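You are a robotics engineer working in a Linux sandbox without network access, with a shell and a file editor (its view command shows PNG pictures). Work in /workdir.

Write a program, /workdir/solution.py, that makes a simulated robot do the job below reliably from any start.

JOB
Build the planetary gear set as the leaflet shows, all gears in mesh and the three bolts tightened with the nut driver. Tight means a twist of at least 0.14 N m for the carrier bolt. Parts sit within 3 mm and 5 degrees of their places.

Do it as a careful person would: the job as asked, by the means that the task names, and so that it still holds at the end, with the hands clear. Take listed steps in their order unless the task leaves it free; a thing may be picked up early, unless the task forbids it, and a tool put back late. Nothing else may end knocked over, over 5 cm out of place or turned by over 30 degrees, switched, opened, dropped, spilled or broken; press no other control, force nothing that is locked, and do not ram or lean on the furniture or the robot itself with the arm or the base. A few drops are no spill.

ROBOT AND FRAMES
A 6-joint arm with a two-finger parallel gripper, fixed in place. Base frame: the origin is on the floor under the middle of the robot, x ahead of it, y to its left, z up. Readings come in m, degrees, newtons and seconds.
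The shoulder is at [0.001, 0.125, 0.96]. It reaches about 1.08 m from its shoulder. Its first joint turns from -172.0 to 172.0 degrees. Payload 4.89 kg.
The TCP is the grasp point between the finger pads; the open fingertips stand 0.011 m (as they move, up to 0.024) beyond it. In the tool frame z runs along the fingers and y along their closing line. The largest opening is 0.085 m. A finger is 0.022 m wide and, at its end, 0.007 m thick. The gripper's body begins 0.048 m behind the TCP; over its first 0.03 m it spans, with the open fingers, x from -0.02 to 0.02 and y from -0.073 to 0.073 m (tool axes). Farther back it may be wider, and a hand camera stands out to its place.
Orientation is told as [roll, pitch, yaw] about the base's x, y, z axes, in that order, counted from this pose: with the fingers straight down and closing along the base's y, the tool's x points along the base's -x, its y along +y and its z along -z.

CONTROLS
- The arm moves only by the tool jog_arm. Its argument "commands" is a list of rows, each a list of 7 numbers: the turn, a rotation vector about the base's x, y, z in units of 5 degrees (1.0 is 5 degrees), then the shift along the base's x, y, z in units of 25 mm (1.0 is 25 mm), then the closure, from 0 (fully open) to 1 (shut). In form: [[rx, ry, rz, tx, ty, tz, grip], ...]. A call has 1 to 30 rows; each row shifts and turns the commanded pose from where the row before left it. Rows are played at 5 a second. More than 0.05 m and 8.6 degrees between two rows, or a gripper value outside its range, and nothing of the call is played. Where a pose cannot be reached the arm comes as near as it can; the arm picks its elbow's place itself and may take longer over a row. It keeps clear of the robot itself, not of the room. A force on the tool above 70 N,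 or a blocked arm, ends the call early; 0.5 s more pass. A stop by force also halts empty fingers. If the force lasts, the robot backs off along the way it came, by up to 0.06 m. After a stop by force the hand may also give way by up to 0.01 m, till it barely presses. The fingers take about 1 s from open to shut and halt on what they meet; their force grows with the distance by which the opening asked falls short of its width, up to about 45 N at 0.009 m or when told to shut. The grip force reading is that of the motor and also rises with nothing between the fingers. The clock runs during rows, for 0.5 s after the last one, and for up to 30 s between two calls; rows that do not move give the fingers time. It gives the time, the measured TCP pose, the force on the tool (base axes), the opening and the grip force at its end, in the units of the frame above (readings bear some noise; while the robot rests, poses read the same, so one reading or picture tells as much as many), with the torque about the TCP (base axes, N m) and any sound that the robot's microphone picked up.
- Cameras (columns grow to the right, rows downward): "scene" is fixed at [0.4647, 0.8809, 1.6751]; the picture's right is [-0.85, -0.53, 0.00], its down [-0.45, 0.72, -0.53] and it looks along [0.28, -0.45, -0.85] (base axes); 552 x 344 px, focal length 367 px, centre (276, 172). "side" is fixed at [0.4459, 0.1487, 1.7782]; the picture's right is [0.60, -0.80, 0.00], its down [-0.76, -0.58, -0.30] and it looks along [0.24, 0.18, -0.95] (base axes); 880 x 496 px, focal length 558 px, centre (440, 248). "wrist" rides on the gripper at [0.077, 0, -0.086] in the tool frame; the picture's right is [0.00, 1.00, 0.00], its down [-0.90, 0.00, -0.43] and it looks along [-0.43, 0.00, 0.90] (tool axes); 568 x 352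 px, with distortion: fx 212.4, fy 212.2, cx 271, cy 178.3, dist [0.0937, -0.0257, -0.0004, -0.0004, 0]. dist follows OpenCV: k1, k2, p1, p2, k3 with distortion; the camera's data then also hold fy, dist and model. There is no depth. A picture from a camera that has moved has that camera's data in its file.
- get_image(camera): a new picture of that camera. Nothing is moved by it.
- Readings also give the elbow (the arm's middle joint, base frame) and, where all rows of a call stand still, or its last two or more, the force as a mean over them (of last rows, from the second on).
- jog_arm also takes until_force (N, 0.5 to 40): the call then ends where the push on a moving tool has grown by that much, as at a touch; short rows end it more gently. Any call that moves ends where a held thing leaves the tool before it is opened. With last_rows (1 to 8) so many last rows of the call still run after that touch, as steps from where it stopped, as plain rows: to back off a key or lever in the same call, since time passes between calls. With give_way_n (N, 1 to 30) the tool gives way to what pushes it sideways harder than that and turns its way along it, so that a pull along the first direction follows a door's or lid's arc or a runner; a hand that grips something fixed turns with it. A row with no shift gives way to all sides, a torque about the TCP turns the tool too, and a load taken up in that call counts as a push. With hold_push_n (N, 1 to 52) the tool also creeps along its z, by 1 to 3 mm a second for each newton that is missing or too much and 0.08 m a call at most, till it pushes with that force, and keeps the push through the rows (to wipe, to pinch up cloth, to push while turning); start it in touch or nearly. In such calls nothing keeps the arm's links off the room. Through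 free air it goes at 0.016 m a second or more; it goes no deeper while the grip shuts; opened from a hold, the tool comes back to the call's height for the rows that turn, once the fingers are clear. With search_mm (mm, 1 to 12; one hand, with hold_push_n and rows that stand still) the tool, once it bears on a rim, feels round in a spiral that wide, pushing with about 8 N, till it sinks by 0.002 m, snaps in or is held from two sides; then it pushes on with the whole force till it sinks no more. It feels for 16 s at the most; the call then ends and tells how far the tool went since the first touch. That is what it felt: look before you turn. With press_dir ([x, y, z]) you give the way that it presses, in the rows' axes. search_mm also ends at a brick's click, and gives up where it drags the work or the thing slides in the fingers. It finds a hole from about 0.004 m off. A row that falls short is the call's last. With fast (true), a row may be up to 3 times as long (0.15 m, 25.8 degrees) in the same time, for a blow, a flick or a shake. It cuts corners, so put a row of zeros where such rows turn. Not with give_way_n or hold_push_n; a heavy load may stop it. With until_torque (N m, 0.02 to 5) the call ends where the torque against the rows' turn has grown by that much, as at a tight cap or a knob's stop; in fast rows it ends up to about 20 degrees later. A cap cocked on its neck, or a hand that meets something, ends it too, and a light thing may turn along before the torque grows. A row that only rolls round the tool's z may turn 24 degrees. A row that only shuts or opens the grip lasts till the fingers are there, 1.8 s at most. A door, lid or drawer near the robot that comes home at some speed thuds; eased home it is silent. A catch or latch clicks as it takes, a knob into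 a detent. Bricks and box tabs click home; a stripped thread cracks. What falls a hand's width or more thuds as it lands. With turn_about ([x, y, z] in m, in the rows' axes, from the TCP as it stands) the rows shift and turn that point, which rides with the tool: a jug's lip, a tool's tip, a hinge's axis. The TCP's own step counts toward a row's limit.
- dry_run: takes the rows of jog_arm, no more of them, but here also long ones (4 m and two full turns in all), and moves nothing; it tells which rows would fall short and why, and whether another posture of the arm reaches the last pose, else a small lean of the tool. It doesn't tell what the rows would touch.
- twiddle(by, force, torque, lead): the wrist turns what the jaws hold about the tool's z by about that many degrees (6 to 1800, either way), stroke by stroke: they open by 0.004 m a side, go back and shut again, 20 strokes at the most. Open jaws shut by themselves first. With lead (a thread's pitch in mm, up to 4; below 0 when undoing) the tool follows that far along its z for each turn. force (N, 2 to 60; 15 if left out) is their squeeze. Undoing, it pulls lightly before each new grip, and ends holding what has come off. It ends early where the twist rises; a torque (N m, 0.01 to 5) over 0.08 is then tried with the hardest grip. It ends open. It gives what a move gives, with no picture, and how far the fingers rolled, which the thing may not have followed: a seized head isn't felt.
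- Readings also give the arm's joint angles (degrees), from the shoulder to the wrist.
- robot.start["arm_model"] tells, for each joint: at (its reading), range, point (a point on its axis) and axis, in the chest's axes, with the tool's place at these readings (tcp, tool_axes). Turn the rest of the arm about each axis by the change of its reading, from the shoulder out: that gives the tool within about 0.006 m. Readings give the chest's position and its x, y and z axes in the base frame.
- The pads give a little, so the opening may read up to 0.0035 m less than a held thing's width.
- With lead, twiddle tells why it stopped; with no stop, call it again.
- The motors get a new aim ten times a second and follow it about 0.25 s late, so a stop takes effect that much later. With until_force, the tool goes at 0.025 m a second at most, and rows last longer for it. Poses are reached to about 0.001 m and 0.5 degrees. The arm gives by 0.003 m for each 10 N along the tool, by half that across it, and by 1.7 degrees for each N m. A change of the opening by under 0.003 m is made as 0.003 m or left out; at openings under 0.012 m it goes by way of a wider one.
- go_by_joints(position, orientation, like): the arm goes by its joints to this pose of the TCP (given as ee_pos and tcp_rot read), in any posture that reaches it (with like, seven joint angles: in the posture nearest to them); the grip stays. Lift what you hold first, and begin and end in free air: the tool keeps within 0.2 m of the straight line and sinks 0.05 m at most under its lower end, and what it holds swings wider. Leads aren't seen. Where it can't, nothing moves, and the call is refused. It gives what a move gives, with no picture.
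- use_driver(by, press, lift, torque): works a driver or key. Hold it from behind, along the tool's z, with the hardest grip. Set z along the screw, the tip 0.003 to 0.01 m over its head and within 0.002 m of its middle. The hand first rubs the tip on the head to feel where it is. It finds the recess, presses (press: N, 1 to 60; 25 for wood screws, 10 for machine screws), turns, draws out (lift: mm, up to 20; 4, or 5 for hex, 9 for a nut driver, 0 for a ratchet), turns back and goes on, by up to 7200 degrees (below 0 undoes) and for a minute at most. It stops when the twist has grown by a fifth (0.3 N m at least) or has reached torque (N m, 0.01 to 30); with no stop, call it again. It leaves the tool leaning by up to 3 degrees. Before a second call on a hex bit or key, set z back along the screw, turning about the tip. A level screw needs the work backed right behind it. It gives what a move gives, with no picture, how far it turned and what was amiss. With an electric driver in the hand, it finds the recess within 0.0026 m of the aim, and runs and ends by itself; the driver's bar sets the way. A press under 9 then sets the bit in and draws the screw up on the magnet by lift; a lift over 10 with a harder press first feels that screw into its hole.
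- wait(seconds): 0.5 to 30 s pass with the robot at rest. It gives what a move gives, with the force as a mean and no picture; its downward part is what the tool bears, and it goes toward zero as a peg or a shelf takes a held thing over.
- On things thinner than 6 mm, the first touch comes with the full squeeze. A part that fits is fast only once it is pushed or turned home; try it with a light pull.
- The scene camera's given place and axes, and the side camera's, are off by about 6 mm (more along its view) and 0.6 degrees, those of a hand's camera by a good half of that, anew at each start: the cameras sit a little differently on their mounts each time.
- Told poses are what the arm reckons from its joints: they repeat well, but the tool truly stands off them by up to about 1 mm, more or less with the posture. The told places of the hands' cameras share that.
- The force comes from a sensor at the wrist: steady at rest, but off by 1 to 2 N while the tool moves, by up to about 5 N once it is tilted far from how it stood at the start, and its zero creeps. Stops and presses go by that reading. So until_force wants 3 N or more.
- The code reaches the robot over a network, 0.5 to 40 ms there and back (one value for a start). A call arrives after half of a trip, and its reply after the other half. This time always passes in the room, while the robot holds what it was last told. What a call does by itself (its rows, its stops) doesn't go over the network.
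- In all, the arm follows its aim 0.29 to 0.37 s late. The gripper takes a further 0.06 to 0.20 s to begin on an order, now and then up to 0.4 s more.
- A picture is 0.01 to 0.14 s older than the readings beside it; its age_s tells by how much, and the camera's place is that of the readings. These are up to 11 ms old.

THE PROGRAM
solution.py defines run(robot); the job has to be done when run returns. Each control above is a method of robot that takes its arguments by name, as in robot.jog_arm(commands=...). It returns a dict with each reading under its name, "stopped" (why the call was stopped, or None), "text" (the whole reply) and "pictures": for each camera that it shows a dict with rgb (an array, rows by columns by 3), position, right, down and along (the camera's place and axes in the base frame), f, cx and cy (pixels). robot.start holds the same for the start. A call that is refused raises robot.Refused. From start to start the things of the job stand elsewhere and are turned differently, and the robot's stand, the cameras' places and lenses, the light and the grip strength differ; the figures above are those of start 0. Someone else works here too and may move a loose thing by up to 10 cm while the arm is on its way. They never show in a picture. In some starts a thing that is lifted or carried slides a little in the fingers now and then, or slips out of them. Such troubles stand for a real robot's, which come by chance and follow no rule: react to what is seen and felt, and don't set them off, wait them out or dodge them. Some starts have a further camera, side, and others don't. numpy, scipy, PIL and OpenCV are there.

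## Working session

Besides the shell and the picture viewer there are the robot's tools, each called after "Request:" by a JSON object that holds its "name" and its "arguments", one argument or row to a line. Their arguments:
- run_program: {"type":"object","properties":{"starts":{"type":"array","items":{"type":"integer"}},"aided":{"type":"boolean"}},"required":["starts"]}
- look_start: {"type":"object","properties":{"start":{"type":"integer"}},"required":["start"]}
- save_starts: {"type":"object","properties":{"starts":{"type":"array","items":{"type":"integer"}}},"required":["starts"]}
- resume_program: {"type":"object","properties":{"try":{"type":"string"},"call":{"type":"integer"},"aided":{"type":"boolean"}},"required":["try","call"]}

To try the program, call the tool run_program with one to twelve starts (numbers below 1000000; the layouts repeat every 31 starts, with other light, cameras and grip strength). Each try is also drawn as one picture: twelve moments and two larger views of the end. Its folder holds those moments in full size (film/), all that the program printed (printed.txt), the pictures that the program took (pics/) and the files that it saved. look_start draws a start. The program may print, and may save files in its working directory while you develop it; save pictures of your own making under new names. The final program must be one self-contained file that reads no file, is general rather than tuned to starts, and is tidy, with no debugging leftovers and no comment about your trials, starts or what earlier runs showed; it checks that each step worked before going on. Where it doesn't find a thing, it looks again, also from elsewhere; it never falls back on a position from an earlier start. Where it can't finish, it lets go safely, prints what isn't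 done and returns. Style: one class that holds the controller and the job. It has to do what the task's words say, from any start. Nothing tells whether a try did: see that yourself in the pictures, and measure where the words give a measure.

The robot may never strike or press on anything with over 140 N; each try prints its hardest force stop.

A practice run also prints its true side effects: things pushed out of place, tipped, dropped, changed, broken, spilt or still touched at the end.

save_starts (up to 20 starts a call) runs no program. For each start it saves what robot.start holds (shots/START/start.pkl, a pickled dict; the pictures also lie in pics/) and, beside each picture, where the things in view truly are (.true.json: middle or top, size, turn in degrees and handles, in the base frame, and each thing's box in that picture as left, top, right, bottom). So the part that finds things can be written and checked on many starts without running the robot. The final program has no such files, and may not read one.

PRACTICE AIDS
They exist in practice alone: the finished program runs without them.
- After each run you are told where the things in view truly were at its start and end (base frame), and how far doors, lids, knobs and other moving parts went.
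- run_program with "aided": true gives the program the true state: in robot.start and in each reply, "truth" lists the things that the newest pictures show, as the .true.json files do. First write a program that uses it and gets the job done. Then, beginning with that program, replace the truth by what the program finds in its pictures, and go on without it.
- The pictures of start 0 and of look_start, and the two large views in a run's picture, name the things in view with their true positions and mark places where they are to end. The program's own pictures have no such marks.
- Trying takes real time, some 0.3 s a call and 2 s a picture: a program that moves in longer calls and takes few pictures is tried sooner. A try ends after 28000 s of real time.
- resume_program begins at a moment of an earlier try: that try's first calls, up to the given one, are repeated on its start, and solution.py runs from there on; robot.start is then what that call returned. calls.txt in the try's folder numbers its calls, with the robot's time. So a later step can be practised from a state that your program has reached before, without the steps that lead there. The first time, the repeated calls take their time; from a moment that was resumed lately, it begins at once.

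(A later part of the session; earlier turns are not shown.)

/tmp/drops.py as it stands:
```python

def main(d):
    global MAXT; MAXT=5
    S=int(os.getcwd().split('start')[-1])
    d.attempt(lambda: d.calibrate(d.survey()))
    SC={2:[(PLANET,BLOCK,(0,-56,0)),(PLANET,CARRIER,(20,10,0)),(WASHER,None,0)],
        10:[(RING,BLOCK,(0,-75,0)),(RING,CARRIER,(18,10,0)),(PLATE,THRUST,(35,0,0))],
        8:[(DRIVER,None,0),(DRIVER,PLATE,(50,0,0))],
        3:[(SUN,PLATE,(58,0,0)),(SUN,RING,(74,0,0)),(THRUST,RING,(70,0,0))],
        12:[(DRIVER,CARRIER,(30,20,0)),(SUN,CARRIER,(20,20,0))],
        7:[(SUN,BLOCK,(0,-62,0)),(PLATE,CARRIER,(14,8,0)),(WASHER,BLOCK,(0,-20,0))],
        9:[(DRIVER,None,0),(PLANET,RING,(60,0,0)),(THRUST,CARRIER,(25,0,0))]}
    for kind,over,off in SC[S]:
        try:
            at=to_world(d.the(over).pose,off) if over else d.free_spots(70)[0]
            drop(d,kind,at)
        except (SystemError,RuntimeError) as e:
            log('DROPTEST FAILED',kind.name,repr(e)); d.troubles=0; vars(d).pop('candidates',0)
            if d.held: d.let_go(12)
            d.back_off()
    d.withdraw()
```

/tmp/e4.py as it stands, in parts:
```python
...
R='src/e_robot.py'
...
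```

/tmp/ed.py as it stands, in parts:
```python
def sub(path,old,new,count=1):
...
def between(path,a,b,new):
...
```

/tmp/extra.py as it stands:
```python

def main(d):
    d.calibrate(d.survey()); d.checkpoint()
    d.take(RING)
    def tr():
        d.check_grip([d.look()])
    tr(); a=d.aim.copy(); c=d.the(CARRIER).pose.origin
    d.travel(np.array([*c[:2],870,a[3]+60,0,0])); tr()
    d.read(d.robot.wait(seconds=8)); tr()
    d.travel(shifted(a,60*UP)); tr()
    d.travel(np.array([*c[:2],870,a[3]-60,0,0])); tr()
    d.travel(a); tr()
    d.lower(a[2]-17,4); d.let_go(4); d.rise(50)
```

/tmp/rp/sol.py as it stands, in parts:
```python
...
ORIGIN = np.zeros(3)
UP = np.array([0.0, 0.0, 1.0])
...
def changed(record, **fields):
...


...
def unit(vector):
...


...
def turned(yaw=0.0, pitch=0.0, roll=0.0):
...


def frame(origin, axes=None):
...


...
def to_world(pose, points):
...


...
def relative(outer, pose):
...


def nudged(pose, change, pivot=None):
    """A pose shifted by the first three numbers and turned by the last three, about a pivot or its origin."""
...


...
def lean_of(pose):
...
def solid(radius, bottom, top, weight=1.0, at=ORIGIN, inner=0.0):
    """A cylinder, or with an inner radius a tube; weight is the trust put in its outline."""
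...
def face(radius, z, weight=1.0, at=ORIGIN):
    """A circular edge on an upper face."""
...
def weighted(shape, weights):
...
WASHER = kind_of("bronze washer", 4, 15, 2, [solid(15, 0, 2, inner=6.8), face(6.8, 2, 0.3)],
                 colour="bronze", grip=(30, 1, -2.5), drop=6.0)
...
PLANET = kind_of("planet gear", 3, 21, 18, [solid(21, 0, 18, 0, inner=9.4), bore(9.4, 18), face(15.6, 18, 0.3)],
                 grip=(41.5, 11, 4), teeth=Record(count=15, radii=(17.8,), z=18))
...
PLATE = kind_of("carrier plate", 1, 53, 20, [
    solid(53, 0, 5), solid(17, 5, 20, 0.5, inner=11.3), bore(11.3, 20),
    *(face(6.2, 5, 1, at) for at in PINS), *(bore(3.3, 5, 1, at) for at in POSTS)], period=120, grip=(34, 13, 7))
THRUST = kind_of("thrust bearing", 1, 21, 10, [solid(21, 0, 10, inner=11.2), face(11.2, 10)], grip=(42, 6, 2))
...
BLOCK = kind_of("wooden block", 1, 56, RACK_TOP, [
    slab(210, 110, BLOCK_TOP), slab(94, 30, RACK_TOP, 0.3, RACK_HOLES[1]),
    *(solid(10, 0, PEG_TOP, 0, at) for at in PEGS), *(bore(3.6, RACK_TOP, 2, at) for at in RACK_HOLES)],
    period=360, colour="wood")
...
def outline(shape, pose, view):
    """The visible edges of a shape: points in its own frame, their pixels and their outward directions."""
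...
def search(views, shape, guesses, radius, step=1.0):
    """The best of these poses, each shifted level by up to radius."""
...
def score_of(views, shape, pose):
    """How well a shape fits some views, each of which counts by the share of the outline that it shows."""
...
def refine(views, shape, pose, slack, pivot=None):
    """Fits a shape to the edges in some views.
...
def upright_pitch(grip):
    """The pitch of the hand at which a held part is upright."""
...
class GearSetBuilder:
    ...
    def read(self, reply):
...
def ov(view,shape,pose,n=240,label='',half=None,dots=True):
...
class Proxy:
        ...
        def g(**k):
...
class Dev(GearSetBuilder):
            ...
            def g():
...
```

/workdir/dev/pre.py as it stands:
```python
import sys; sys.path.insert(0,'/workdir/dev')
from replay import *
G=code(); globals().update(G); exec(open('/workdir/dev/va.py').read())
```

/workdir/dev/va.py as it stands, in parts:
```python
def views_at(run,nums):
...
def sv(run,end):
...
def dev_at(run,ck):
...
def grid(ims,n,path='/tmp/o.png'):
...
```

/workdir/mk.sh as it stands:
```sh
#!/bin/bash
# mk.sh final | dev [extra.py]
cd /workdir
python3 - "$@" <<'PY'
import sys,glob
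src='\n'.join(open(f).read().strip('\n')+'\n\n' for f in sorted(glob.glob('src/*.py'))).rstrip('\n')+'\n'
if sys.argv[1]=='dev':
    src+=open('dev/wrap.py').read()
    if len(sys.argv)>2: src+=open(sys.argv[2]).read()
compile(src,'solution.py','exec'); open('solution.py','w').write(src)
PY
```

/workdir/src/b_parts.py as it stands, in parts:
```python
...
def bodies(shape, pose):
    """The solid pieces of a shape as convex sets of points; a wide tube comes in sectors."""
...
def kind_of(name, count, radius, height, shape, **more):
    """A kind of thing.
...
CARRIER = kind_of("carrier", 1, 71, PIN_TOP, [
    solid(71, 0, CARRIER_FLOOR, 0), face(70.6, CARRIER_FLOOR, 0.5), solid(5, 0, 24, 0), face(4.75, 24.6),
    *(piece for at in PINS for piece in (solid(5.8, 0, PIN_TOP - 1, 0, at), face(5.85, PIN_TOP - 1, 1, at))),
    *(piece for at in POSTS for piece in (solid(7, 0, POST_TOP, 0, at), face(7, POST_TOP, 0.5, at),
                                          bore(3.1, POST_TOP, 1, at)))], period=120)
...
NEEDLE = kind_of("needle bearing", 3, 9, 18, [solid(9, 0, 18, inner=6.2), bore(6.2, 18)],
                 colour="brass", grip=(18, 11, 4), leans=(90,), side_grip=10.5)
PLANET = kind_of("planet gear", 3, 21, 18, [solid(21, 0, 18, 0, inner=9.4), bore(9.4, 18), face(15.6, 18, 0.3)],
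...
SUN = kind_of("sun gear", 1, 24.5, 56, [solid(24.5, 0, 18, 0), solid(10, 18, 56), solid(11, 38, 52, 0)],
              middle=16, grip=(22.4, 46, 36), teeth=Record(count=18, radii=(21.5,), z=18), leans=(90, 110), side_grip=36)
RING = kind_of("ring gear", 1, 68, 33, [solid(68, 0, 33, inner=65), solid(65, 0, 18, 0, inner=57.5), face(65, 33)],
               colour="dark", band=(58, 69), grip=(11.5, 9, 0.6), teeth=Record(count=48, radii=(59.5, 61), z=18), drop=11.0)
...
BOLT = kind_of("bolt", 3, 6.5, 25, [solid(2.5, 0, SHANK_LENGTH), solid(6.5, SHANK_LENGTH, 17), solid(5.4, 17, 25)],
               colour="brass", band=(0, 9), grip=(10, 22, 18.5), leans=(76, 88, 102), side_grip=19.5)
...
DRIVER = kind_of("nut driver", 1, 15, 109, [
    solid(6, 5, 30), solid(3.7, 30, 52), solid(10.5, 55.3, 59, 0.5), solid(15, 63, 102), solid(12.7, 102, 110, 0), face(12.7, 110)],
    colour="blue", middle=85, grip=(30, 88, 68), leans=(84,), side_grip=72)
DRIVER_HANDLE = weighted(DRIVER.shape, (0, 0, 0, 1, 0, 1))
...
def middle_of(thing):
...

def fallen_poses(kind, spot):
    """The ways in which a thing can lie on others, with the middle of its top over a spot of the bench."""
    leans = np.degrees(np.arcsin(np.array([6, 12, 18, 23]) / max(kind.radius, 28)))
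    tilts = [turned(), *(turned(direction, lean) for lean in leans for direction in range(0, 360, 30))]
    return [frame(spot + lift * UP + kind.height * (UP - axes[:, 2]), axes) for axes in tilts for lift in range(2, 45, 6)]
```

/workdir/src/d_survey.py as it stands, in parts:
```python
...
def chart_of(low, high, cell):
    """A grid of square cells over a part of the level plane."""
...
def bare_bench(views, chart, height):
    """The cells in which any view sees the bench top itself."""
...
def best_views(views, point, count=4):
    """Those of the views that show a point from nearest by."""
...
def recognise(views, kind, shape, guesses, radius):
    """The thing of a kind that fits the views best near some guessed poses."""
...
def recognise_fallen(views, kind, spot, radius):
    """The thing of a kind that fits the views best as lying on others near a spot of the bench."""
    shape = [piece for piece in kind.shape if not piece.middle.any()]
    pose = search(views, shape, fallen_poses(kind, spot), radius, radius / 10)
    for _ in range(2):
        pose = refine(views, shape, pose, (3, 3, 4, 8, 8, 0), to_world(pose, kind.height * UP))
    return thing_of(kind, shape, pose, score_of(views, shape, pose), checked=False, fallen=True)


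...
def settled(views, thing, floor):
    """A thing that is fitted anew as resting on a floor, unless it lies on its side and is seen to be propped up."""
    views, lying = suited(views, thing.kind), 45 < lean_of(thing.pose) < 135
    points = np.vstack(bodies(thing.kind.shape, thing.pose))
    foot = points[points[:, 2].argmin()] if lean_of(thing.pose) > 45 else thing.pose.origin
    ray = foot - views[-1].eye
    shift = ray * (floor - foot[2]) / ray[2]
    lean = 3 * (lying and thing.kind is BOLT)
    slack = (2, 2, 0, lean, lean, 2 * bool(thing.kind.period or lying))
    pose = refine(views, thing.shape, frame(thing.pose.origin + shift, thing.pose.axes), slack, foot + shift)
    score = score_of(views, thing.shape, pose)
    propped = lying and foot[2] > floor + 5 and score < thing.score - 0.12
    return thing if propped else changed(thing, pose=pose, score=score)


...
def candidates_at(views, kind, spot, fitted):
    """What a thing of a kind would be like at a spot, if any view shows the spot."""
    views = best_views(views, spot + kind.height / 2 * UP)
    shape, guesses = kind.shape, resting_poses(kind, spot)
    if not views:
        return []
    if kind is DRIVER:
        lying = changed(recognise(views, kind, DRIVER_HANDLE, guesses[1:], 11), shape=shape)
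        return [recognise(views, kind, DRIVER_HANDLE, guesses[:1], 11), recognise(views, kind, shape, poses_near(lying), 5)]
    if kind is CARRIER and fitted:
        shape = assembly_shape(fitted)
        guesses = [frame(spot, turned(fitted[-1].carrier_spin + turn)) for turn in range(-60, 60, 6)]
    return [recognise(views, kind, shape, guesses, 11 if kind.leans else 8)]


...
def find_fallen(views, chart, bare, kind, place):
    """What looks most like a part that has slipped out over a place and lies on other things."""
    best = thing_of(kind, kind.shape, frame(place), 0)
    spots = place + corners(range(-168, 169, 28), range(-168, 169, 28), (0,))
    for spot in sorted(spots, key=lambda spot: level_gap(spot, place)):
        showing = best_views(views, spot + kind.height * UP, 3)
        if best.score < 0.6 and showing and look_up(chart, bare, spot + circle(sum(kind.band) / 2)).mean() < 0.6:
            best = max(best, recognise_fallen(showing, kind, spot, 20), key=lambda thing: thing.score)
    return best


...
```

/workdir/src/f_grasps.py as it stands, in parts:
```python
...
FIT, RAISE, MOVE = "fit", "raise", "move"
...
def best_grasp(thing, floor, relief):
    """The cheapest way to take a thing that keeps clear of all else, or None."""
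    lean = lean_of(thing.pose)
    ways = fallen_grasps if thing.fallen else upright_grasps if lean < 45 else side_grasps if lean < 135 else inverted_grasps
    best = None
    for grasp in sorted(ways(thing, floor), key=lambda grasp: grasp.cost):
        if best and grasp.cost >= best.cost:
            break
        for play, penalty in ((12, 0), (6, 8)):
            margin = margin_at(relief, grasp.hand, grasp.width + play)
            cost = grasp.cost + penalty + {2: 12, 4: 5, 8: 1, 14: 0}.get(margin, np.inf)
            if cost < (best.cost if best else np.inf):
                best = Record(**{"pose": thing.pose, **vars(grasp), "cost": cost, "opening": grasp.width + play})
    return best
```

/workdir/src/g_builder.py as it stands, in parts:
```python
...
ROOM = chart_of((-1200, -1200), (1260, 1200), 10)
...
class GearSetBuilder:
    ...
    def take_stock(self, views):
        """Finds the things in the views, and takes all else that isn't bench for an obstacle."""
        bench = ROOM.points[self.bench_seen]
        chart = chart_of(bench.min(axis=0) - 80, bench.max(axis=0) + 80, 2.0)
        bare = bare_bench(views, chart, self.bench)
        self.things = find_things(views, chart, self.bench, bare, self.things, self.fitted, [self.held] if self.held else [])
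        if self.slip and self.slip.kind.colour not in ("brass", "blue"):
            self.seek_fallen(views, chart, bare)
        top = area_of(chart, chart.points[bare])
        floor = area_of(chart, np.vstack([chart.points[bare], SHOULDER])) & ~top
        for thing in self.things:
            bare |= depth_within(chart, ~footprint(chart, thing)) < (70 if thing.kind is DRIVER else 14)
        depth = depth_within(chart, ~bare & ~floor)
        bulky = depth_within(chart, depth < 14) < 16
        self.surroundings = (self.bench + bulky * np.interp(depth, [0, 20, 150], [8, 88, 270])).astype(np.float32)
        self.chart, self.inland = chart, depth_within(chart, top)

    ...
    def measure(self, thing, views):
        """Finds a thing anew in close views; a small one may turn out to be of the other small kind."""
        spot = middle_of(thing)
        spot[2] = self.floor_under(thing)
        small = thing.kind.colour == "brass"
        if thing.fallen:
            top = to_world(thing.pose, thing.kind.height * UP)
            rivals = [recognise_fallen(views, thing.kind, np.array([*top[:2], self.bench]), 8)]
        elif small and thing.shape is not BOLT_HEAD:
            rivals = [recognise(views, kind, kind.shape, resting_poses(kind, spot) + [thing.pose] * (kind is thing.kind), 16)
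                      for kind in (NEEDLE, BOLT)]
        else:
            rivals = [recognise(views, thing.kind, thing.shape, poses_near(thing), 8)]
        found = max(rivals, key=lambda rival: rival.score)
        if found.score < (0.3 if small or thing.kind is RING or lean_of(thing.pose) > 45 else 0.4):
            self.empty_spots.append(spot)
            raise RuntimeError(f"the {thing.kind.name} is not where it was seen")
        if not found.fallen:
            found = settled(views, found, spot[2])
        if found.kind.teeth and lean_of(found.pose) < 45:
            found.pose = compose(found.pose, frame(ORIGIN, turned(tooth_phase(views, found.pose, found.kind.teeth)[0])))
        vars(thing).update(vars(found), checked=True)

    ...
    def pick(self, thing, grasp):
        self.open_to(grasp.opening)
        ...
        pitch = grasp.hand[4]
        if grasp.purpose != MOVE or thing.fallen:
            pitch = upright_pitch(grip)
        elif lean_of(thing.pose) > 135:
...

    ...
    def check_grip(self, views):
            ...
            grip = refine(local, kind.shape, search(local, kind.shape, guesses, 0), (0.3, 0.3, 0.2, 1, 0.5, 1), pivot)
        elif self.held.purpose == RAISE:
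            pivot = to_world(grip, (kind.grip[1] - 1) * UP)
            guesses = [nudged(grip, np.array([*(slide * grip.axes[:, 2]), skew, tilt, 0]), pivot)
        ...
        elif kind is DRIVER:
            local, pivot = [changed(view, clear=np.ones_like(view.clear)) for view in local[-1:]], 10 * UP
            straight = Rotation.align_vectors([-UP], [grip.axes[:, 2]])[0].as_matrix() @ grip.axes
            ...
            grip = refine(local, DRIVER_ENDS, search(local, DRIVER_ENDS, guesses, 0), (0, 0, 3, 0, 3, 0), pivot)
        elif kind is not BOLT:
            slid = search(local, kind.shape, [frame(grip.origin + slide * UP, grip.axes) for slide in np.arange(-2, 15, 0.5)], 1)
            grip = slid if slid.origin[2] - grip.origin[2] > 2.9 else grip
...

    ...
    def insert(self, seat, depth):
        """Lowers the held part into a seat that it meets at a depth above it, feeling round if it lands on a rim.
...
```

View /tmp/o.png

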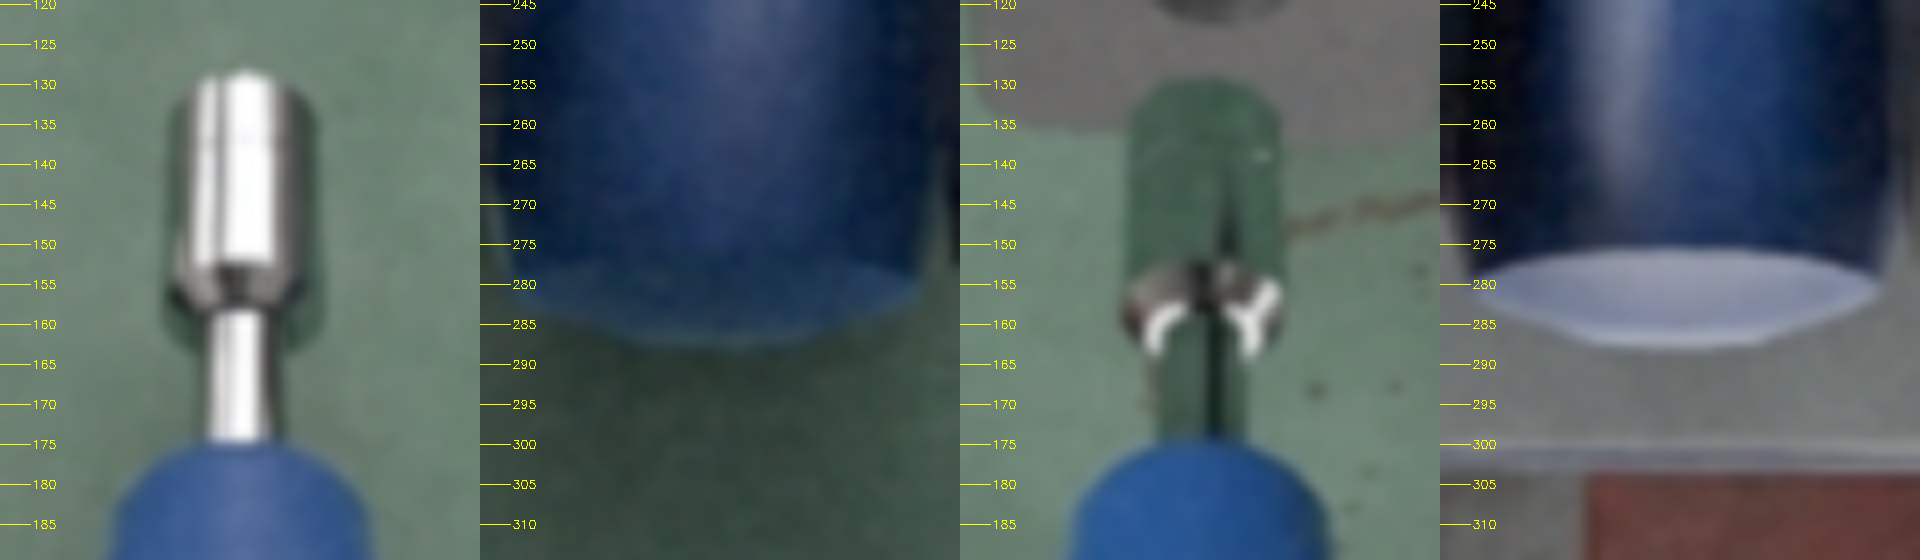

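```bash
cd /workdir; python3 - <<'E'
s=open('/tmp/t.py').read()
E
cat > /tmp/t.py <<'E'
exec(open('/workdir/dev/pre.py').read())
def loc(v): return changed(v,eye=relative(v.tool,frame(v.eye)).origin,axes=v.axes@v.tool.axes,clear=np.ones_like(v.clear))
def gp(tilt,slide,off):
    ax=turned(0,180+tilt); p=np.array([0,0,12.])+off*ax[:,0]
    return frame(p-(82+slide)*ax[:,2],ax)
V={n:loc(views_at('027_start9',[n])[0]) for n in (115,119,123,128,237,241,245,254,357,361,365,369,373,415)}
def fit(v,shape,start,offs):
    pivot=10*UP
    gs=[nudged(start,np.array([*(s*start.axes[:,2]+o*start.axes[:,0]),0,t,0]),pivot) for s in range(-6,7) for t in np.arange(-12,12.1,1.5) for o in offs]
    return refine([v],shape,search([v],shape,gs,0),(1.5,0.5,3,1,3,0),pivot)
ims=[]
for zt,w,offs in ((110,(0,0,2,0,0,1,0,1),(0,)),(110,(1,0,2,0,0,1,0,1),(0,)),(110,(2,0,2,0,0,1,0,1),(-2,0,2)),(112,(2,0,2,0,0,1,0,1),(-2,0,2))):
    full=[solid(6, 5, 30), solid(3.7, 30, 52), solid(10.5, 55.3, 59, 0.5), solid(15, 63, 102), solid(12.7, 102, zt, 0), face(12.7, zt),solid(10,zt-1,zt+1.5),solid(5.3,zt+1,zt+2.4)]
    shape=weighted(full,w); print(zt,w,offs); R={n:fit(v,shape,gp(22,1,0.5),offs) for n,v in V.items()}
    print(' '.join('%d:%.1f,%.1f(%.0f)'%(n,*g.origin[::2],-upright_pitch(g)) for n,g in R.items()))
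    ims.append(ov(V[361],shape,R[361],n=480,half=90))
grid(ims,4)
E
python3 /tmp/t.py
```

```text
110 (0, 0, 2, 0, 0, 1, 0, 1) (0,)
115:34.1,86.8(25) 119:40.8,83.1(31) 123:41.0,83.0(31) 128:40.8,83.1(30) 237:42.4,83.0(31) 241:42.2,82.8(31) 245:42.4,82.5(31) 254:42.6,82.4(31) 357:41.6,82.5(31) 361:40.9,82.9(30) 365:40.7,82.4(30) 369:40.6,82.4(30) 373:40.8,82.5(30) 415:41.0,82.5(30)
110 (1, 0, 2, 0, 0, 1, 0, 1) (0,)
115:34.1,86.8(24) 119:41.0,82.8(31) 123:40.7,83.1(31) 128:40.7,83.1(30) 237:36.3,86.0(25) 241:42.0,82.9(30) 245:42.2,82.7(31) 254:42.4,82.5(31) 357:34.4,86.1(24) 361:41.0,82.8(30) 365:40.3,82.7(30) 369:40.5,82.4(30) 373:41.0,82.4(31) 415:44.3,80.5(33)
110 (2, 0, 2, 0, 0, 1, 0, 1) (-2, 0, 2)
115:34.2,87.0(25) 119:37.1,85.6(30) 123:40.6,83.3(31) 128:40.6,83.2(31) 237:35.9,86.0(25) 241:37.5,85.6(29) 245:41.9,82.9(31) 254:42.3,82.6(31) 357:34.4,86.1(24) 361:41.1,82.9(31) 365:40.1,82.9(30) 369:40.4,82.4(30) 373:41.0,82.4(31) 415:44.6,80.3(34)
112 (2, 0, 2, 0, 0, 1, 0, 1) (-2, 0, 2)
115:33.5,89.9(25) 119:35.2,85.6(25) 123:39.1,86.9(30) 128:38.6,87.2(30) 237:36.1,85.4(24) 241:36.0,85.8(25) 245:40.9,86.3(31) 254:40.7,86.3(31) 357:33.8,89.2(25) 361:39.0,86.8(30) 365:43.1,79.7(33) 369:42.5,79.9(32) 373:38.7,86.6(30) 415:45.3,78.5(34)
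```

View /tmp/o.png

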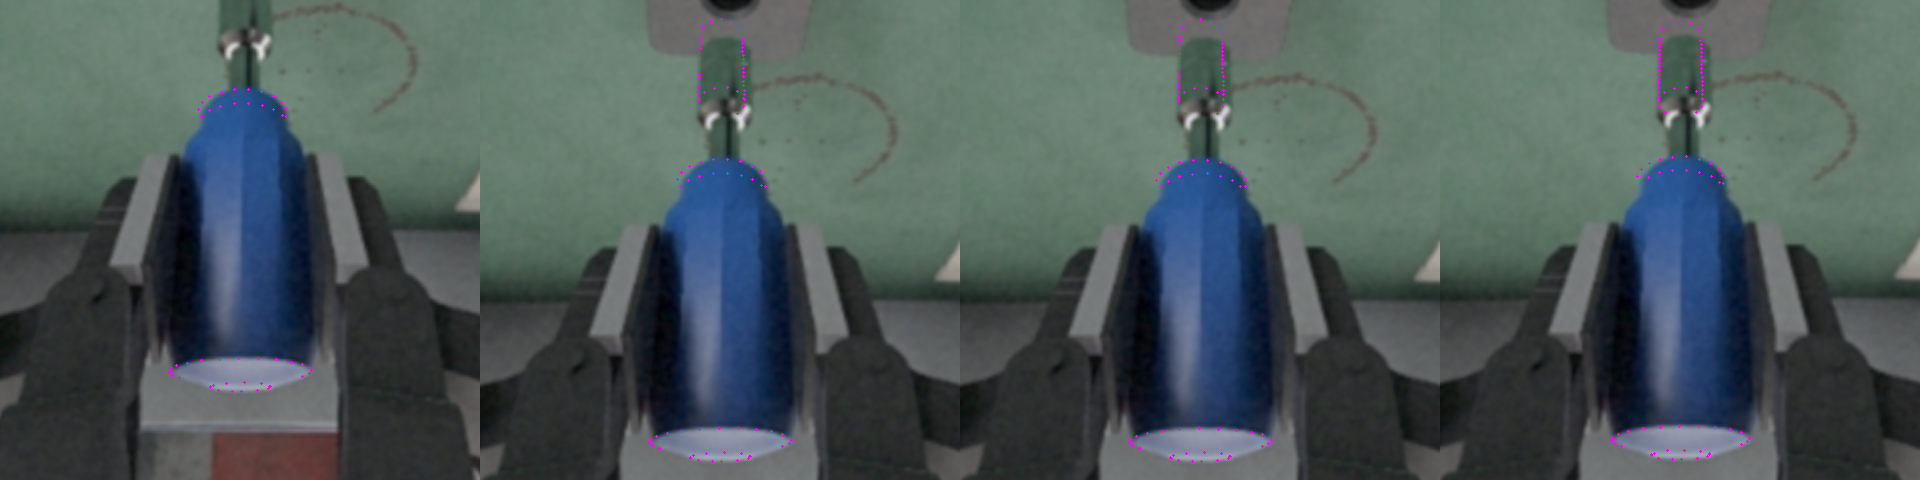

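```bash
cd /workdir; python3 - <<'E'
s=open('/tmp/t.py').read(); s=s[:s.index('ims=[]')]
s+='''
base=[solid(6, 5, 30,3), solid(3.7, 30, 52,1), solid(10.5, 55.3, 59, 2), solid(15, 63, 102,0)]
for name,shape in (('notop',base),('top',base+[solid(12.7,102,112.4,0),face(12.7,112.4),solid(10,111,114,0)]),('tiponly',[solid(6,5,30,1),solid(15,63,102,0),solid(12.7,102,112.4,0),face(12.7,112.4,0.5),solid(10,111,114,0)])):
  for st in (gp(22,1,0.5),gp(28,-2,-1)):
    R={n:fit(v,shape,st,(-2,0,2)) for n,v in V.items()}
    print(name,' '.join('%d:%.1f(%.0f)'%(n,g.origin[0]*.893-g.origin[2]*.449+8.1,-upright_pitch(g)) for n,g in R.items()))
'''
open('/tmp/t.py','w').write(s)
E
python3 /tmp/t.py
```

```text
notop 115:11.4(32) 119:-3.2(24) 123:7.1(30) 128:2.5(28) 237:1.5(25) 241:2.2(24) 245:0.6(23) 254:8.2(31) 357:-4.4(23) 361:-27.9(8) 365:-26.6(9) 369:22.6(37) 373:14.3(32) 415:-26.3(9)
notop 115:12.3(31) 119:-3.5(24) 123:7.5(30) 128:8.8(30) 237:1.1(25) 241:2.9(23) 245:-4.6(18) 254:8.9(30) 357:-2.1(25) 361:1.5(23) 365:24.0(41) 369:22.9(37) 373:14.6(32) 415:14.0(32)
top 115:-2.9(25) 119:1.9(28) 123:7.8(31) 128:1.8(28) 237:1.5(25) 241:1.3(24) 245:5.5(31) 254:5.0(31) 357:-4.1(23) 361:9.8(29) 365:-25.5(9) 369:21.1(36) 373:12.0(32) 415:14.9(32)
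top 115:10.6(31) 119:-0.4(23) 123:12.8(33) 128:1.8(28) 237:1.2(25) 241:1.4(24) 245:1.3(23) 254:5.0(31) 357:-0.6(25) 361:9.8(29) 365:24.0(41) 369:22.1(40) 373:20.5(39) 415:12.9(34)
tiponly 115:-2.6(24) 119:1.2(28) 123:5.8(27) 128:13.0(34) 237:1.4(26) 241:4.5(28) 245:-5.1(21) 254:6.2(31) 357:-3.6(22) 361:-19.4(11) 365:12.1(31) 369:10.3(33) 373:5.7(30) 415:-24.9(10)
tiponly 115:-3.6(22) 119:-0.8(24) 123:5.0(30) 128:12.9(35) 237:9.2(32) 241:1.3(23) 245:14.3(36) 254:6.4(30) 357:-3.3(21) 361:5.8(30) 365:25.6(41) 369:11.7(31) 373:22.3(38) 415:22.9(38)
```

```bash
cd /workdir; python3 - <<'E'
s=open('/tmp/t.py').read(); s=s[:s.index('base=[')]
s+='''
for zs,zt in ((55.3,112.4),(54,112),(53,112)):
  shape=[solid(10.5, zs, 62, 2), solid(15, 63, 102,0),solid(12.7,102,zt,0),face(12.7,zt),solid(10,zt-1,zt+1.5,0)]
  shape=[solid(10.5, zs, 64, 2), solid(15, 63, 102,0),solid(12.7,102,zt,0),face(12.7,zt),solid(10,zt-1,zt+1.5,0)]
  for st,offs in ((gp(22,1,0.5),(0,)),(gp(28,-2,-1.5),(0,)),(gp(28,-2,-1.5),(-3,-1.5,0,1.5,3))):
    R={n:fit(v,shape,st,offs) for n,v in V.items()}
    print(zs,zt,' '.join('%d:%.1f(%.0f)'%(n,g.origin[0]*.893-g.origin[2]*.449+8.1,-upright_pitch(g)) for n,g in R.items()))
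'''
open('/tmp/t.py','w').write(s)
E
python3 /tmp/t.py
```

```text
55.3 112.4 115:7.7(30) 119:0.1(25) 123:-0.2(25) 128:0.2(26) 237:13.8(34) 241:1.2(25) 245:3.4(29) 254:1.9(26) 357:5.9(29) 361:0.2(25) 365:0.2(25) 369:0.1(25) 373:0.3(25) 415:0.3(25)
55.3 112.4 115:10.7(33) 119:-0.7(23) 123:-1.1(22) 128:15.4(35) 237:14.2(35) 241:0.7(24) 245:16.4(36) 254:16.5(36) 357:10.7(33) 361:14.0(34) 365:8.8(32) 369:8.7(32) 373:11.7(33) 415:10.3(32)
55.3 112.4 115:9.8(34) 119:0.6(26) 123:-0.1(25) 128:0.2(26) 237:11.3(35) 241:17.7(37) 245:3.6(29) 254:12.5(35) 357:12.1(37) 361:9.9(35) 365:11.4(36) 369:11.0(36) 373:10.4(36) 415:11.2(36)
54 112 115:5.3(29) 119:-2.1(24) 123:-2.1(24) 128:-2.5(23) 237:5.1(29) 241:13.3(34) 245:-0.4(25) 254:-0.5(25) 357:3.0(27) 361:-1.8(24) 365:-1.9(24) 369:-2.0(24) 373:-1.8(24) 415:-1.4(24)
54 112 115:9.0(32) 119:14.4(35) 123:-2.6(22) 128:15.7(36) 237:13.4(35) 241:-0.8(23) 245:12.9(34) 254:10.5(33) 357:9.5(32) 361:17.3(36) 365:9.1(32) 369:8.8(32) 373:9.1(32) 415:7.8(28)
54 112 115:9.2(34) 119:-1.8(25) 123:-2.0(24) 128:8.0(33) 237:10.4(35) 241:-0.5(25) 245:-0.0(26) 254:-0.0(26) 357:7.2(32) 361:6.8(32) 365:7.2(33) 369:7.2(33) 373:9.8(34) 415:8.3(32)
53 112 115:0.7(26) 119:-4.2(22) 123:-4.5(21) 128:-4.5(22) 237:1.4(26) 241:-2.9(23) 245:-2.5(23) 254:-2.4(23) 357:-13.6(16) 361:-3.9(23) 365:-4.0(22) 369:-4.2(22) 373:-3.9(23) 415:-3.6(23)
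53 112 115:6.9(30) 119:-4.5(21) 123:-4.5(21) 128:-4.7(21) 237:10.2(33) 241:-3.0(22) 245:-2.9(22) 254:-2.8(22) 357:7.4(31) 361:-4.3(21) 365:7.5(31) 369:7.6(31) 373:7.8(31) 415:5.2(27)
53 112 115:9.2(34) 119:10.3(34) 123:-4.5(21) 128:8.6(33) 237:10.5(34) 241:-2.4(24) 245:-2.3(24) 254:10.5(34) 357:7.4(33) 361:7.6(33) 365:9.4(34) 369:7.4(33) 373:9.6(34) 415:6.6(32)
```

```bash
cd /workdir; python3 - <<'E'
s=open('/tmp/t.py').read(); s=s[:s.index('for zs,zt in')]
s+='''
for zt,wf,wd in ((112.4,1,1),(112.4,1,2)):
  shape=[solid(10.5, 55.3, 64, 2), solid(15, 63, 102,0),solid(12.7,102,zt,0),face(12.7,zt,wf),solid(10,zt-1,zt+1.5,0),solid(5.3,zt+1,zt+2.4,wd)]
  for st,offs in ((gp(22,1,0.5),(0,)),(gp(28,-2,-1.5),(0,)),(gp(20,3,2),(0,)),(gp(28,-2,-1.5),(-3,-1.5,0,1.5,3))):
    R={n:fit(v,shape,st,offs) for n,v in V.items()}
    print(wf,wd,' '.join('%d:%.1f(%.0f)'%(n,g.origin[0]*.893-g.origin[2]*.449+8.1,-upright_pitch(g)) for n,g in R.items()))
'''
open('/tmp/t.py','w').write(s)
E
python3 /tmp/t.py
```

```text
1 1 115:7.7(30) 119:0.0(25) 123:-0.3(24) 128:0.3(26) 237:-5.5(21) 241:1.6(26) 245:3.8(30) 254:1.9(26) 357:-6.7(21) 361:0.0(25) 365:0.1(25) 369:0.0(25) 373:0.3(25) 415:-0.1(24)
1 1 115:11.7(34) 119:-0.7(23) 123:-1.1(22) 128:-1.1(23) 237:14.6(35) 241:15.8(35) 245:16.4(36) 254:16.5(36) 357:11.7(33) 361:21.0(38) 365:8.7(32) 369:8.7(32) 373:14.5(35) 415:22.2(39)
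1 1 115:-8.1(20) 119:0.5(26) 123:-0.3(25) 128:0.3(26) 237:-4.0(23) 241:2.0(27) 245:3.9(30) 254:4.2(30) 357:-5.2(22) 361:2.4(29) 365:2.4(29) 369:2.3(29) 373:2.5(29) 415:0.3(25)
1 1 115:9.8(34) 119:14.0(37) 123:-0.3(25) 128:15.9(37) 237:13.0(37) 241:17.8(37) 245:12.0(36) 254:12.5(35) 357:13.6(38) 361:20.6(39) 365:11.8(37) 369:11.7(37) 373:11.5(37) 415:15.4(35)
1 2 115:-11.5(16) 119:-7.0(21) 123:-0.1(25) 128:0.1(26) 237:-4.8(22) 241:1.8(26) 245:4.0(30) 254:4.4(30) 357:-6.5(21) 361:10.5(31) 365:-6.0(22) 369:-6.3(21) 373:2.6(29) 415:-0.1(24)
1 2 115:14.5(36) 119:-0.7(23) 123:-1.2(22) 128:-1.1(23) 237:14.6(35) 241:15.7(35) 245:22.1(39) 254:16.5(36) 357:11.9(34) 361:20.7(38) 365:8.7(32) 369:8.7(32) 373:14.5(35) 415:23.4(40)
1 2 115:-8.0(20) 119:2.8(30) 123:-0.3(24) 128:-6.4(21) 237:3.9(30) 241:2.0(27) 245:4.0(30) 254:4.3(30) 357:-5.0(23) 361:2.5(30) 365:2.5(30) 369:2.4(30) 373:-5.2(22) 415:2.9(30)
1 2 115:9.8(34) 119:2.8(30) 123:18.8(39) 128:15.9(36) 237:13.4(38) 241:17.9(37) 245:13.2(37) 254:14.0(38) 357:13.0(36) 361:20.7(38) 365:11.9(37) 369:11.6(37) 373:11.8(37) 415:15.4(35)
```

```bash
cd /workdir; python3 - <<'E'
s=open('/tmp/t.py').read(); s=s[:s.index('for zt,wf')]
s+='''
zt=112.4; ims=[]
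shape=[solid(10.5, 55.3, 64, 2), solid(15, 63, 102,0),solid(12.7,102,zt,0),face(12.7,zt,1),solid(10,zt-1,zt+1.5,0),solid(5.3,zt+1,zt+2.4,1)]
for n in (361,241):
  for st in (gp(22,1,0.5),gp(28,-2,-1.5)):
    g=fit(V[n],shape,st,(0,)); e=outline(shape,g,V[n]); ims.append(ov(V[n],shape,g,n=480,half=75,label='%.2f n%d'%(score_of([V[n]],shape,g),len(e.points))))
grid(ims,4)
'''
open('/tmp/t.py','w').write(s)
E
python3 /tmp/t.py
```

```text
(no output)
```

View /tmp/o.png

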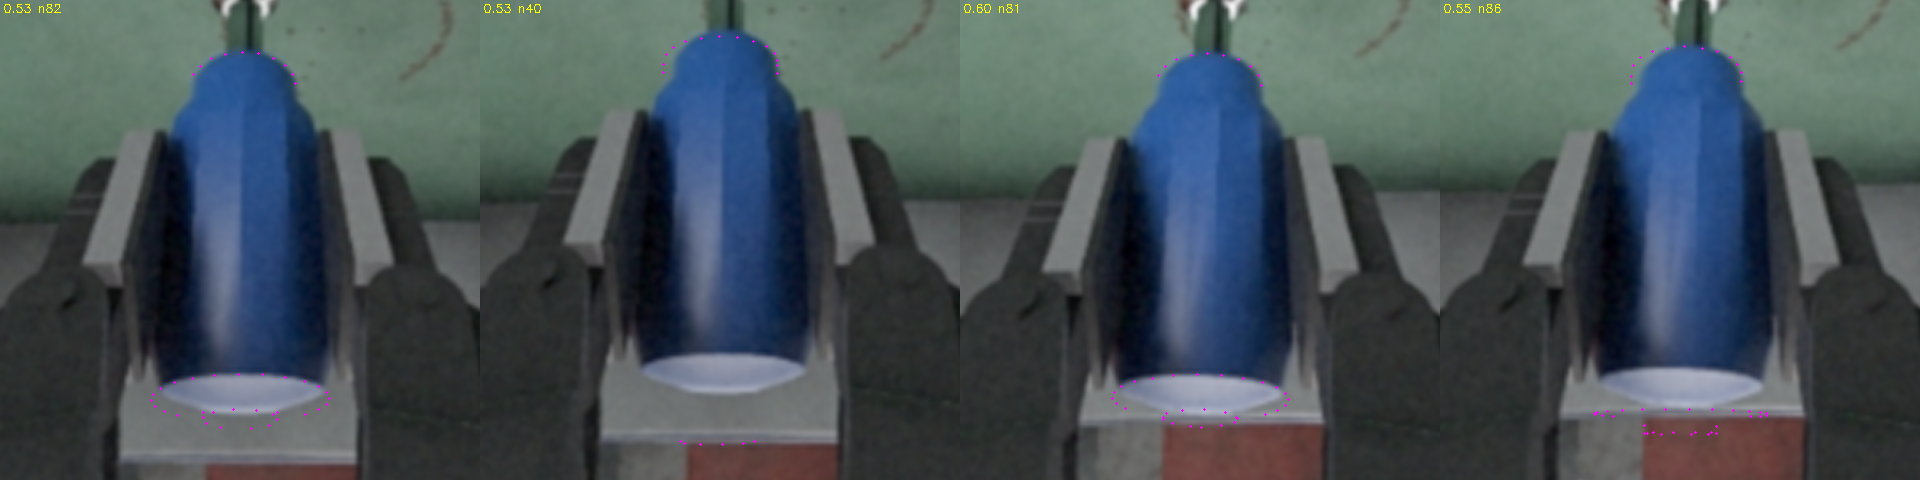

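```bash
cd /workdir; cat > /tmp/e9.py <<'E'
import sys; sys.path.insert(0,'/workdir/dev')
from ed import *
P='src/b_parts.py'; S='src/d_survey.py'; F='src/f_grasps.py'; B='src/g_builder.py'
sub(P,'leans=(84,)','leans=(90,)')
between(P,'def fallen_poses(',None,'''def fallen_poses(kind, spot):
    """The ways in which a thing can lie on others, with the place where the fingers take it over a spot of the bench."""
    leans, contact = np.degrees(np.arcsin(np.array([6, 12, 18, 23]) / max(kind.radius, 28))), kind.grip[1]
    tilts = [turned(), *(turned(direction, lean) for lean in leans for direction in range(0, 360, 30))]
    tilts += [turned(direction, lean) for lean in (72, 90, 108) for direction in range(0, 360, 15) if kind.leans]
    return [frame(spot + (max(contact * axes[2, 2], 10) + lift) * UP - contact * axes[:, 2], axes)
            for axes in tilts for lift in range(0, 45, 6)]
''')
sub(S,'''(3, 3, 4, 8, 8, 0), to_world(pose, kind.height * UP))''','''(3, 3, 4, 8, 8, 8), to_world(pose, kind.grip[1] * UP))''')
sub(S,'''        showing = best_views(views, spot + kind.height * UP, 3)''','''        showing = best_views(views, spot + 30 * UP, 3)''')
sub(B,'''            top = to_world(thing.pose, thing.kind.height * UP)
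            rivals = [recognise_fallen(views, thing.kind, np.array([*top[:2], self.bench]), 8)]
''','''            contact = to_world(thing.pose, thing.kind.grip[1] * UP)
            rivals = [recognise_fallen(views, thing.kind, np.array([*contact[:2], self.bench]), 10)]
''')
sub(B,'''self.slip.kind.colour not in ("brass", "blue")''','''self.slip.kind.colour != "brass"''')
sub(F,'''    ways = fallen_grasps if thing.fallen else upright_grasps if lean < 45 else side_grasps if lean < 135 else inverted_grasps
''','''    ways = upright_grasps if lean < 45 else side_grasps if lean < 135 else inverted_grasps
    if thing.fallen and (lean < 45 or not thing.kind.leans):
        ways = fallen_grasps
''')
sub(B,'''        if grasp.purpose != MOVE or thing.fallen:
            pitch = upright''','''        if grasp.purpose != MOVE or lean_of(thing.pose) < 45 or not thing.kind.leans:
            pitch = upright''')
sub(S,'''    points = np.vstack(bodies(thing.kind.shape, thing.pose))
    foot = points[points[:, 2].argmin()] if lean_of(thing.pose) > 45 else thing.pose.origin
''','''    pose, errors = thing.pose, np.array(thing.kind.leans) - lean_of(thing.pose)
    if lying and thing.kind is not BOLT and np.abs(errors).min() < 10:
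        turn = min(errors, key=abs) * unit(np.cross(UP, pose.axes[:, 2]))
        pose = nudged(pose, np.concatenate([ORIGIN, turn]), middle_of(thing))
    points = np.vstack(bodies(thing.kind.shape, pose))
    foot = points[points[:, 2].argmin()] if lean_of(pose) > 45 else pose.origin
''')
sub(S,'''frame(thing.pose.origin + shift, thing.pose.axes), slack''','''frame(pose.origin + shift, pose.axes), slack''')
between(B,'''        elif self.held.purpose == RAISE:
            pivot''','''            local, pivot = [changed(view, clear''','''        elif kind is BOLT and self.held.purpose == RAISE:
            pivot = to_world(grip, (kind.grip[1] - 1) * UP)
            guesses = [nudged(grip, np.array([*(slide * grip.axes[:, 2]), skew, tilt, 0]), pivot)
                       for tilt in range(-42, 43, 3) for slide in (-1, 0, 1) for skew in (0, 6, -6)]
            found = refine(local, kind.shape, search(local, kind.shape, guesses, 0), (0.5, 0.6, 0.5, 6, 5, 2), pivot)
            if not self.held.seen or score_of(local, kind.shape, found) > score_of(local, kind.shape, grip) + 0.15:
                grip = found
        elif kind is DRIVER and self.held.purpose == FIT:
''')
sub(B,'''        elif kind is not BOLT:
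            slid''','''        elif kind not in (BOLT, DRIVER):
            slid''')
sub(B,'''            if kind is DRIVER:
                self.check_grip''','''            if kind is DRIVER and not raised:
                self.check_grip''')
E
python3 /tmp/e9.py; ./mk.sh dev /tmp/drops.py; grep '^TRUTH' runs/027_start12/log.txt | sed -n '2p;8p' | grep -o "('[^']*\(driver\|sun gear\)[^)]*)" ; cat > /tmp/t.py <<'E'
exec(open('/workdir/dev/pre.py').read())
import time,glob
ck=min(int(f.split('ck')[-1][:-4]) for f in glob.glob('/workdir/runs/027_start12/ck*.pkl')); d=dev_at('027_start12',ck); ims=[]
rf=recognise_fallen
def spy(*a):
    r=rf(*a); print('%.2f'%r.score,middle_of(r).round(),'L%.0f'%lean_of(r.pose),end='; '); return r
G['recognise_fallen']=spy
for end,kind in ((92,DRIVER),(287,SUN)):
    V=sv('027_start12',end); bench=ROOM.points[d.bench_seen]
    chart = chart_of(bench.min(axis=0) - 80, bench.max(axis=0) + 80, 2.0); bare = bare_bench(V, chart, d.bench)
    t=time.time(); f=find_fallen(V,chart,bare,kind,np.array([630,370,d.bench])); print('\n',len(V),time.time()-t,f.score,middle_of(f),lean_of(f.pose))
    ims+=[ov(v,f.shape,f.pose,n=400,half=70) for v in best_views(V,middle_of(f),2)]
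grid(ims,4)
E
timeout 550 python3 /tmp/t.py | cut -c1-900
```

```text
('sun gear', [775, 373, 768], 0)
('sun gear', [608, 331, 775], 90)
0.28 [613. 376. 827.] L22; 0.63 [604. 370. 830.] L1; 
 15 56.58654189109802 0.6320097907655228 [603.89 370.03 829.76] 0.7000734231401388
0.44 [615. 338. 777.] L115; 0.46 [592. 338. 767.] L68; 0.38 [619. 355. 769.] L14; 0.25 [588. 412. 782.] L88; 0.22 [653. 338. 802.] L112; 0.55 [614. 301. 776.] L93; 0.41 [621. 414. 753.] L97; 0.30 [635. 371. 772.] L96; 0.50 [573. 338. 763.] L115; 0.75 [600. 342. 785.] L105; 
 16 77.34496784210205 0.7541218837792037 [599.64 342.35 784.57] 105.19923494801193
```

View /tmp/o.png

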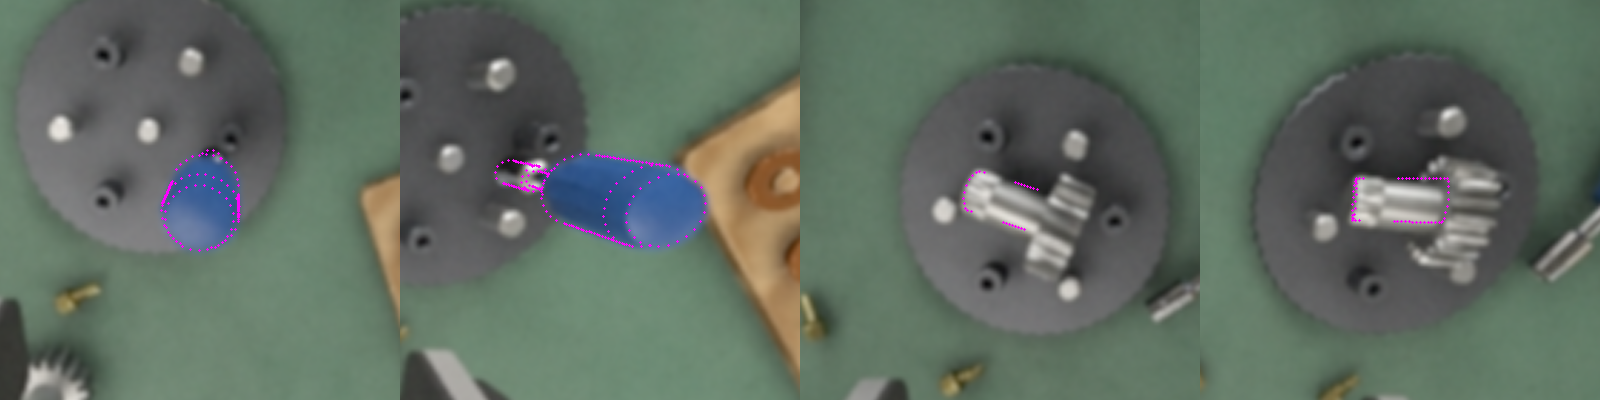

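```bash
cd /workdir; cat > /tmp/e10.py <<'E'
import sys; sys.path.insert(0,'/workdir/dev')
from ed import *
P='src/b_parts.py'; S='src/d_survey.py'; F='src/f_grasps.py'; B='src/g_builder.py'
sub(P,'''RING = kind_of(''','''SUN_FROM_SIDE = weighted(SUN.shape, (0.5, 1, 0))
RING = kind_of(''')
sub(S,'''    shape = [piece for piece in kind.shape if not piece.middle.any()]
''','''    shape = SUN_FROM_SIDE if kind is SUN else [piece for piece in kind.shape if not piece.middle.any()]
''')
sub(S,'''    if kind is CARRIER and fitted:''','''    if kind is SUN:
        return [recognise(views, kind, shape, guesses[:1], 11), recognise(views, kind, SUN_FROM_SIDE, guesses[1:], 14)]
    if kind is CARRIER and fitted:''')
E
python3 /tmp/e10.py; ./mk.sh dev /tmp/drops.py; cat > /tmp/t.py <<'E'
exec(open('/workdir/dev/pre.py').read())
import time,glob
ims=[]
for run,end,at in (('027_start12',287,(608,331)),('027_start12',329,(608,331)),('027_start7',95,(477,619))):
    ck=min(int(f.split('ck')[-1][:-4]) for f in glob.glob('/workdir/runs/%s/ck*.pkl'%run)); d=dev_at(run,ck)
    V=sv(run,end)[-16:]; spot=np.array([*at,d.bench]); B=best_views(V,spot+30*UP,3)
    f=recognise_fallen(B,SUN,spot,25); print(f.score,to_world(f.pose,28*UP),lean_of(f.pose)); ims.append(ov(B[0],f.shape,f.pose,n=400,half=50))
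    print([(round(c.score,2),to_world(c.pose,28*UP).round(),round(lean_of(c.pose))) for c in candidates_at(V,SUN,spot,[])])
c=candidates_at(V,SUN,spot,[])[1]; ims.append(ov(B[0],c.shape,c.pose,n=400,half=50))
grid(ims,4)
E
timeout 550 python3 /tmp/t.py | cut -c1-900
```

```text
0.5473740127947322 [607.99 331.19 774.42] 91.15863276294974
[(0.13, array([613., 327., 768.]), 0), (0.31, array([609., 331., 765.]), 91)]
0.5411114834776156 [607.81 331.23 774.69] 90.78519480471627
[(0.17, array([615., 331., 766.]), 0), (0.35, array([608., 332., 765.]), 88)]
0.3177714765625536 [474.75 619.78 760.07] 40.235868927318094
[(0.2, array([483., 618., 768.]), 0), (0.53, array([467., 624., 759.]), 110)]
```

View /tmp/o.png

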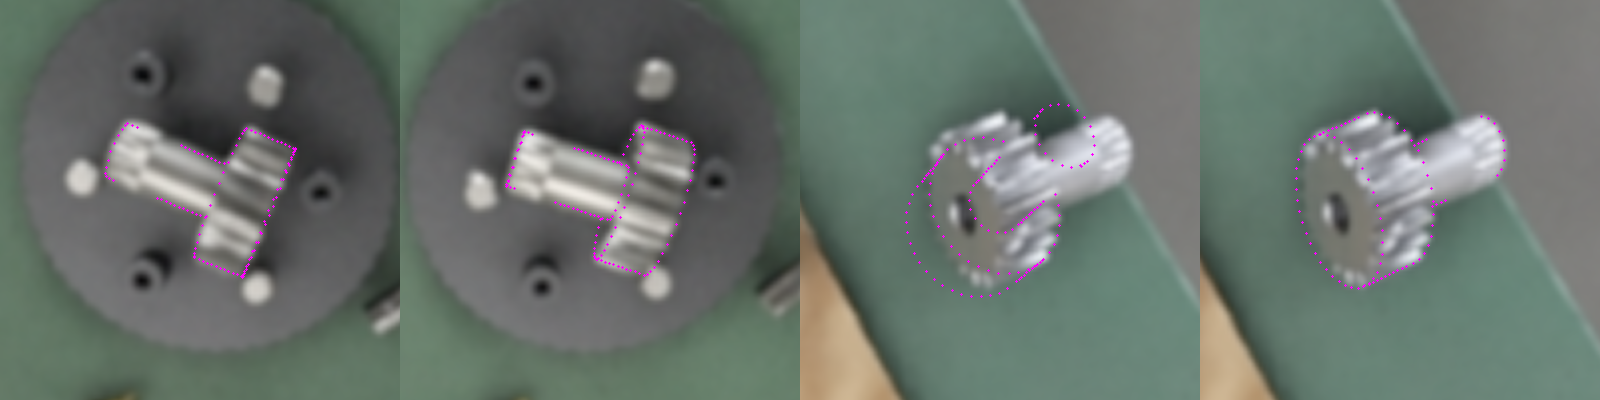

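```bash
cd /workdir; python3 - <<'E'
s=open('/tmp/drops.py').read()
a=s.index('    SC={'); b=s.index('    for kind,over')
s=s[:a]+'''    SC={2:[(PLANET,CARRIER,(20,10,0)),(WASHER,None,0),(PLANET,SUN,(30,0,0)),(WASHER,BLOCK,(0,-20,0))],
        10:[(RING,CARRIER,(18,10,0)),(PLATE,THRUST,(35,0,0)),(THRUST,RING,(70,0,0))],
        8:[(DRIVER,PLATE,(54,0,0)),(DRIVER,RING,(68,0,0))],
        12:[(SUN,CARRIER,(20,20,0)),(DRIVER,BLOCK,(0,-56,0))],
        7:[(PLATE,CARRIER,(14,8,0)),(PLANET,RING,(60,0,0)),(SUN,RING,(74,0,0))],
        9:[(DRIVER,None,0),(THRUST,CARRIER,(25,0,0)),(DRIVER,CARRIER,(71,0,0))]}
'''+s[b:]
open('/tmp/drops.py','w').write(s)
E
./mk.sh dev /tmp/drops.py
```

```text
(no output)
```

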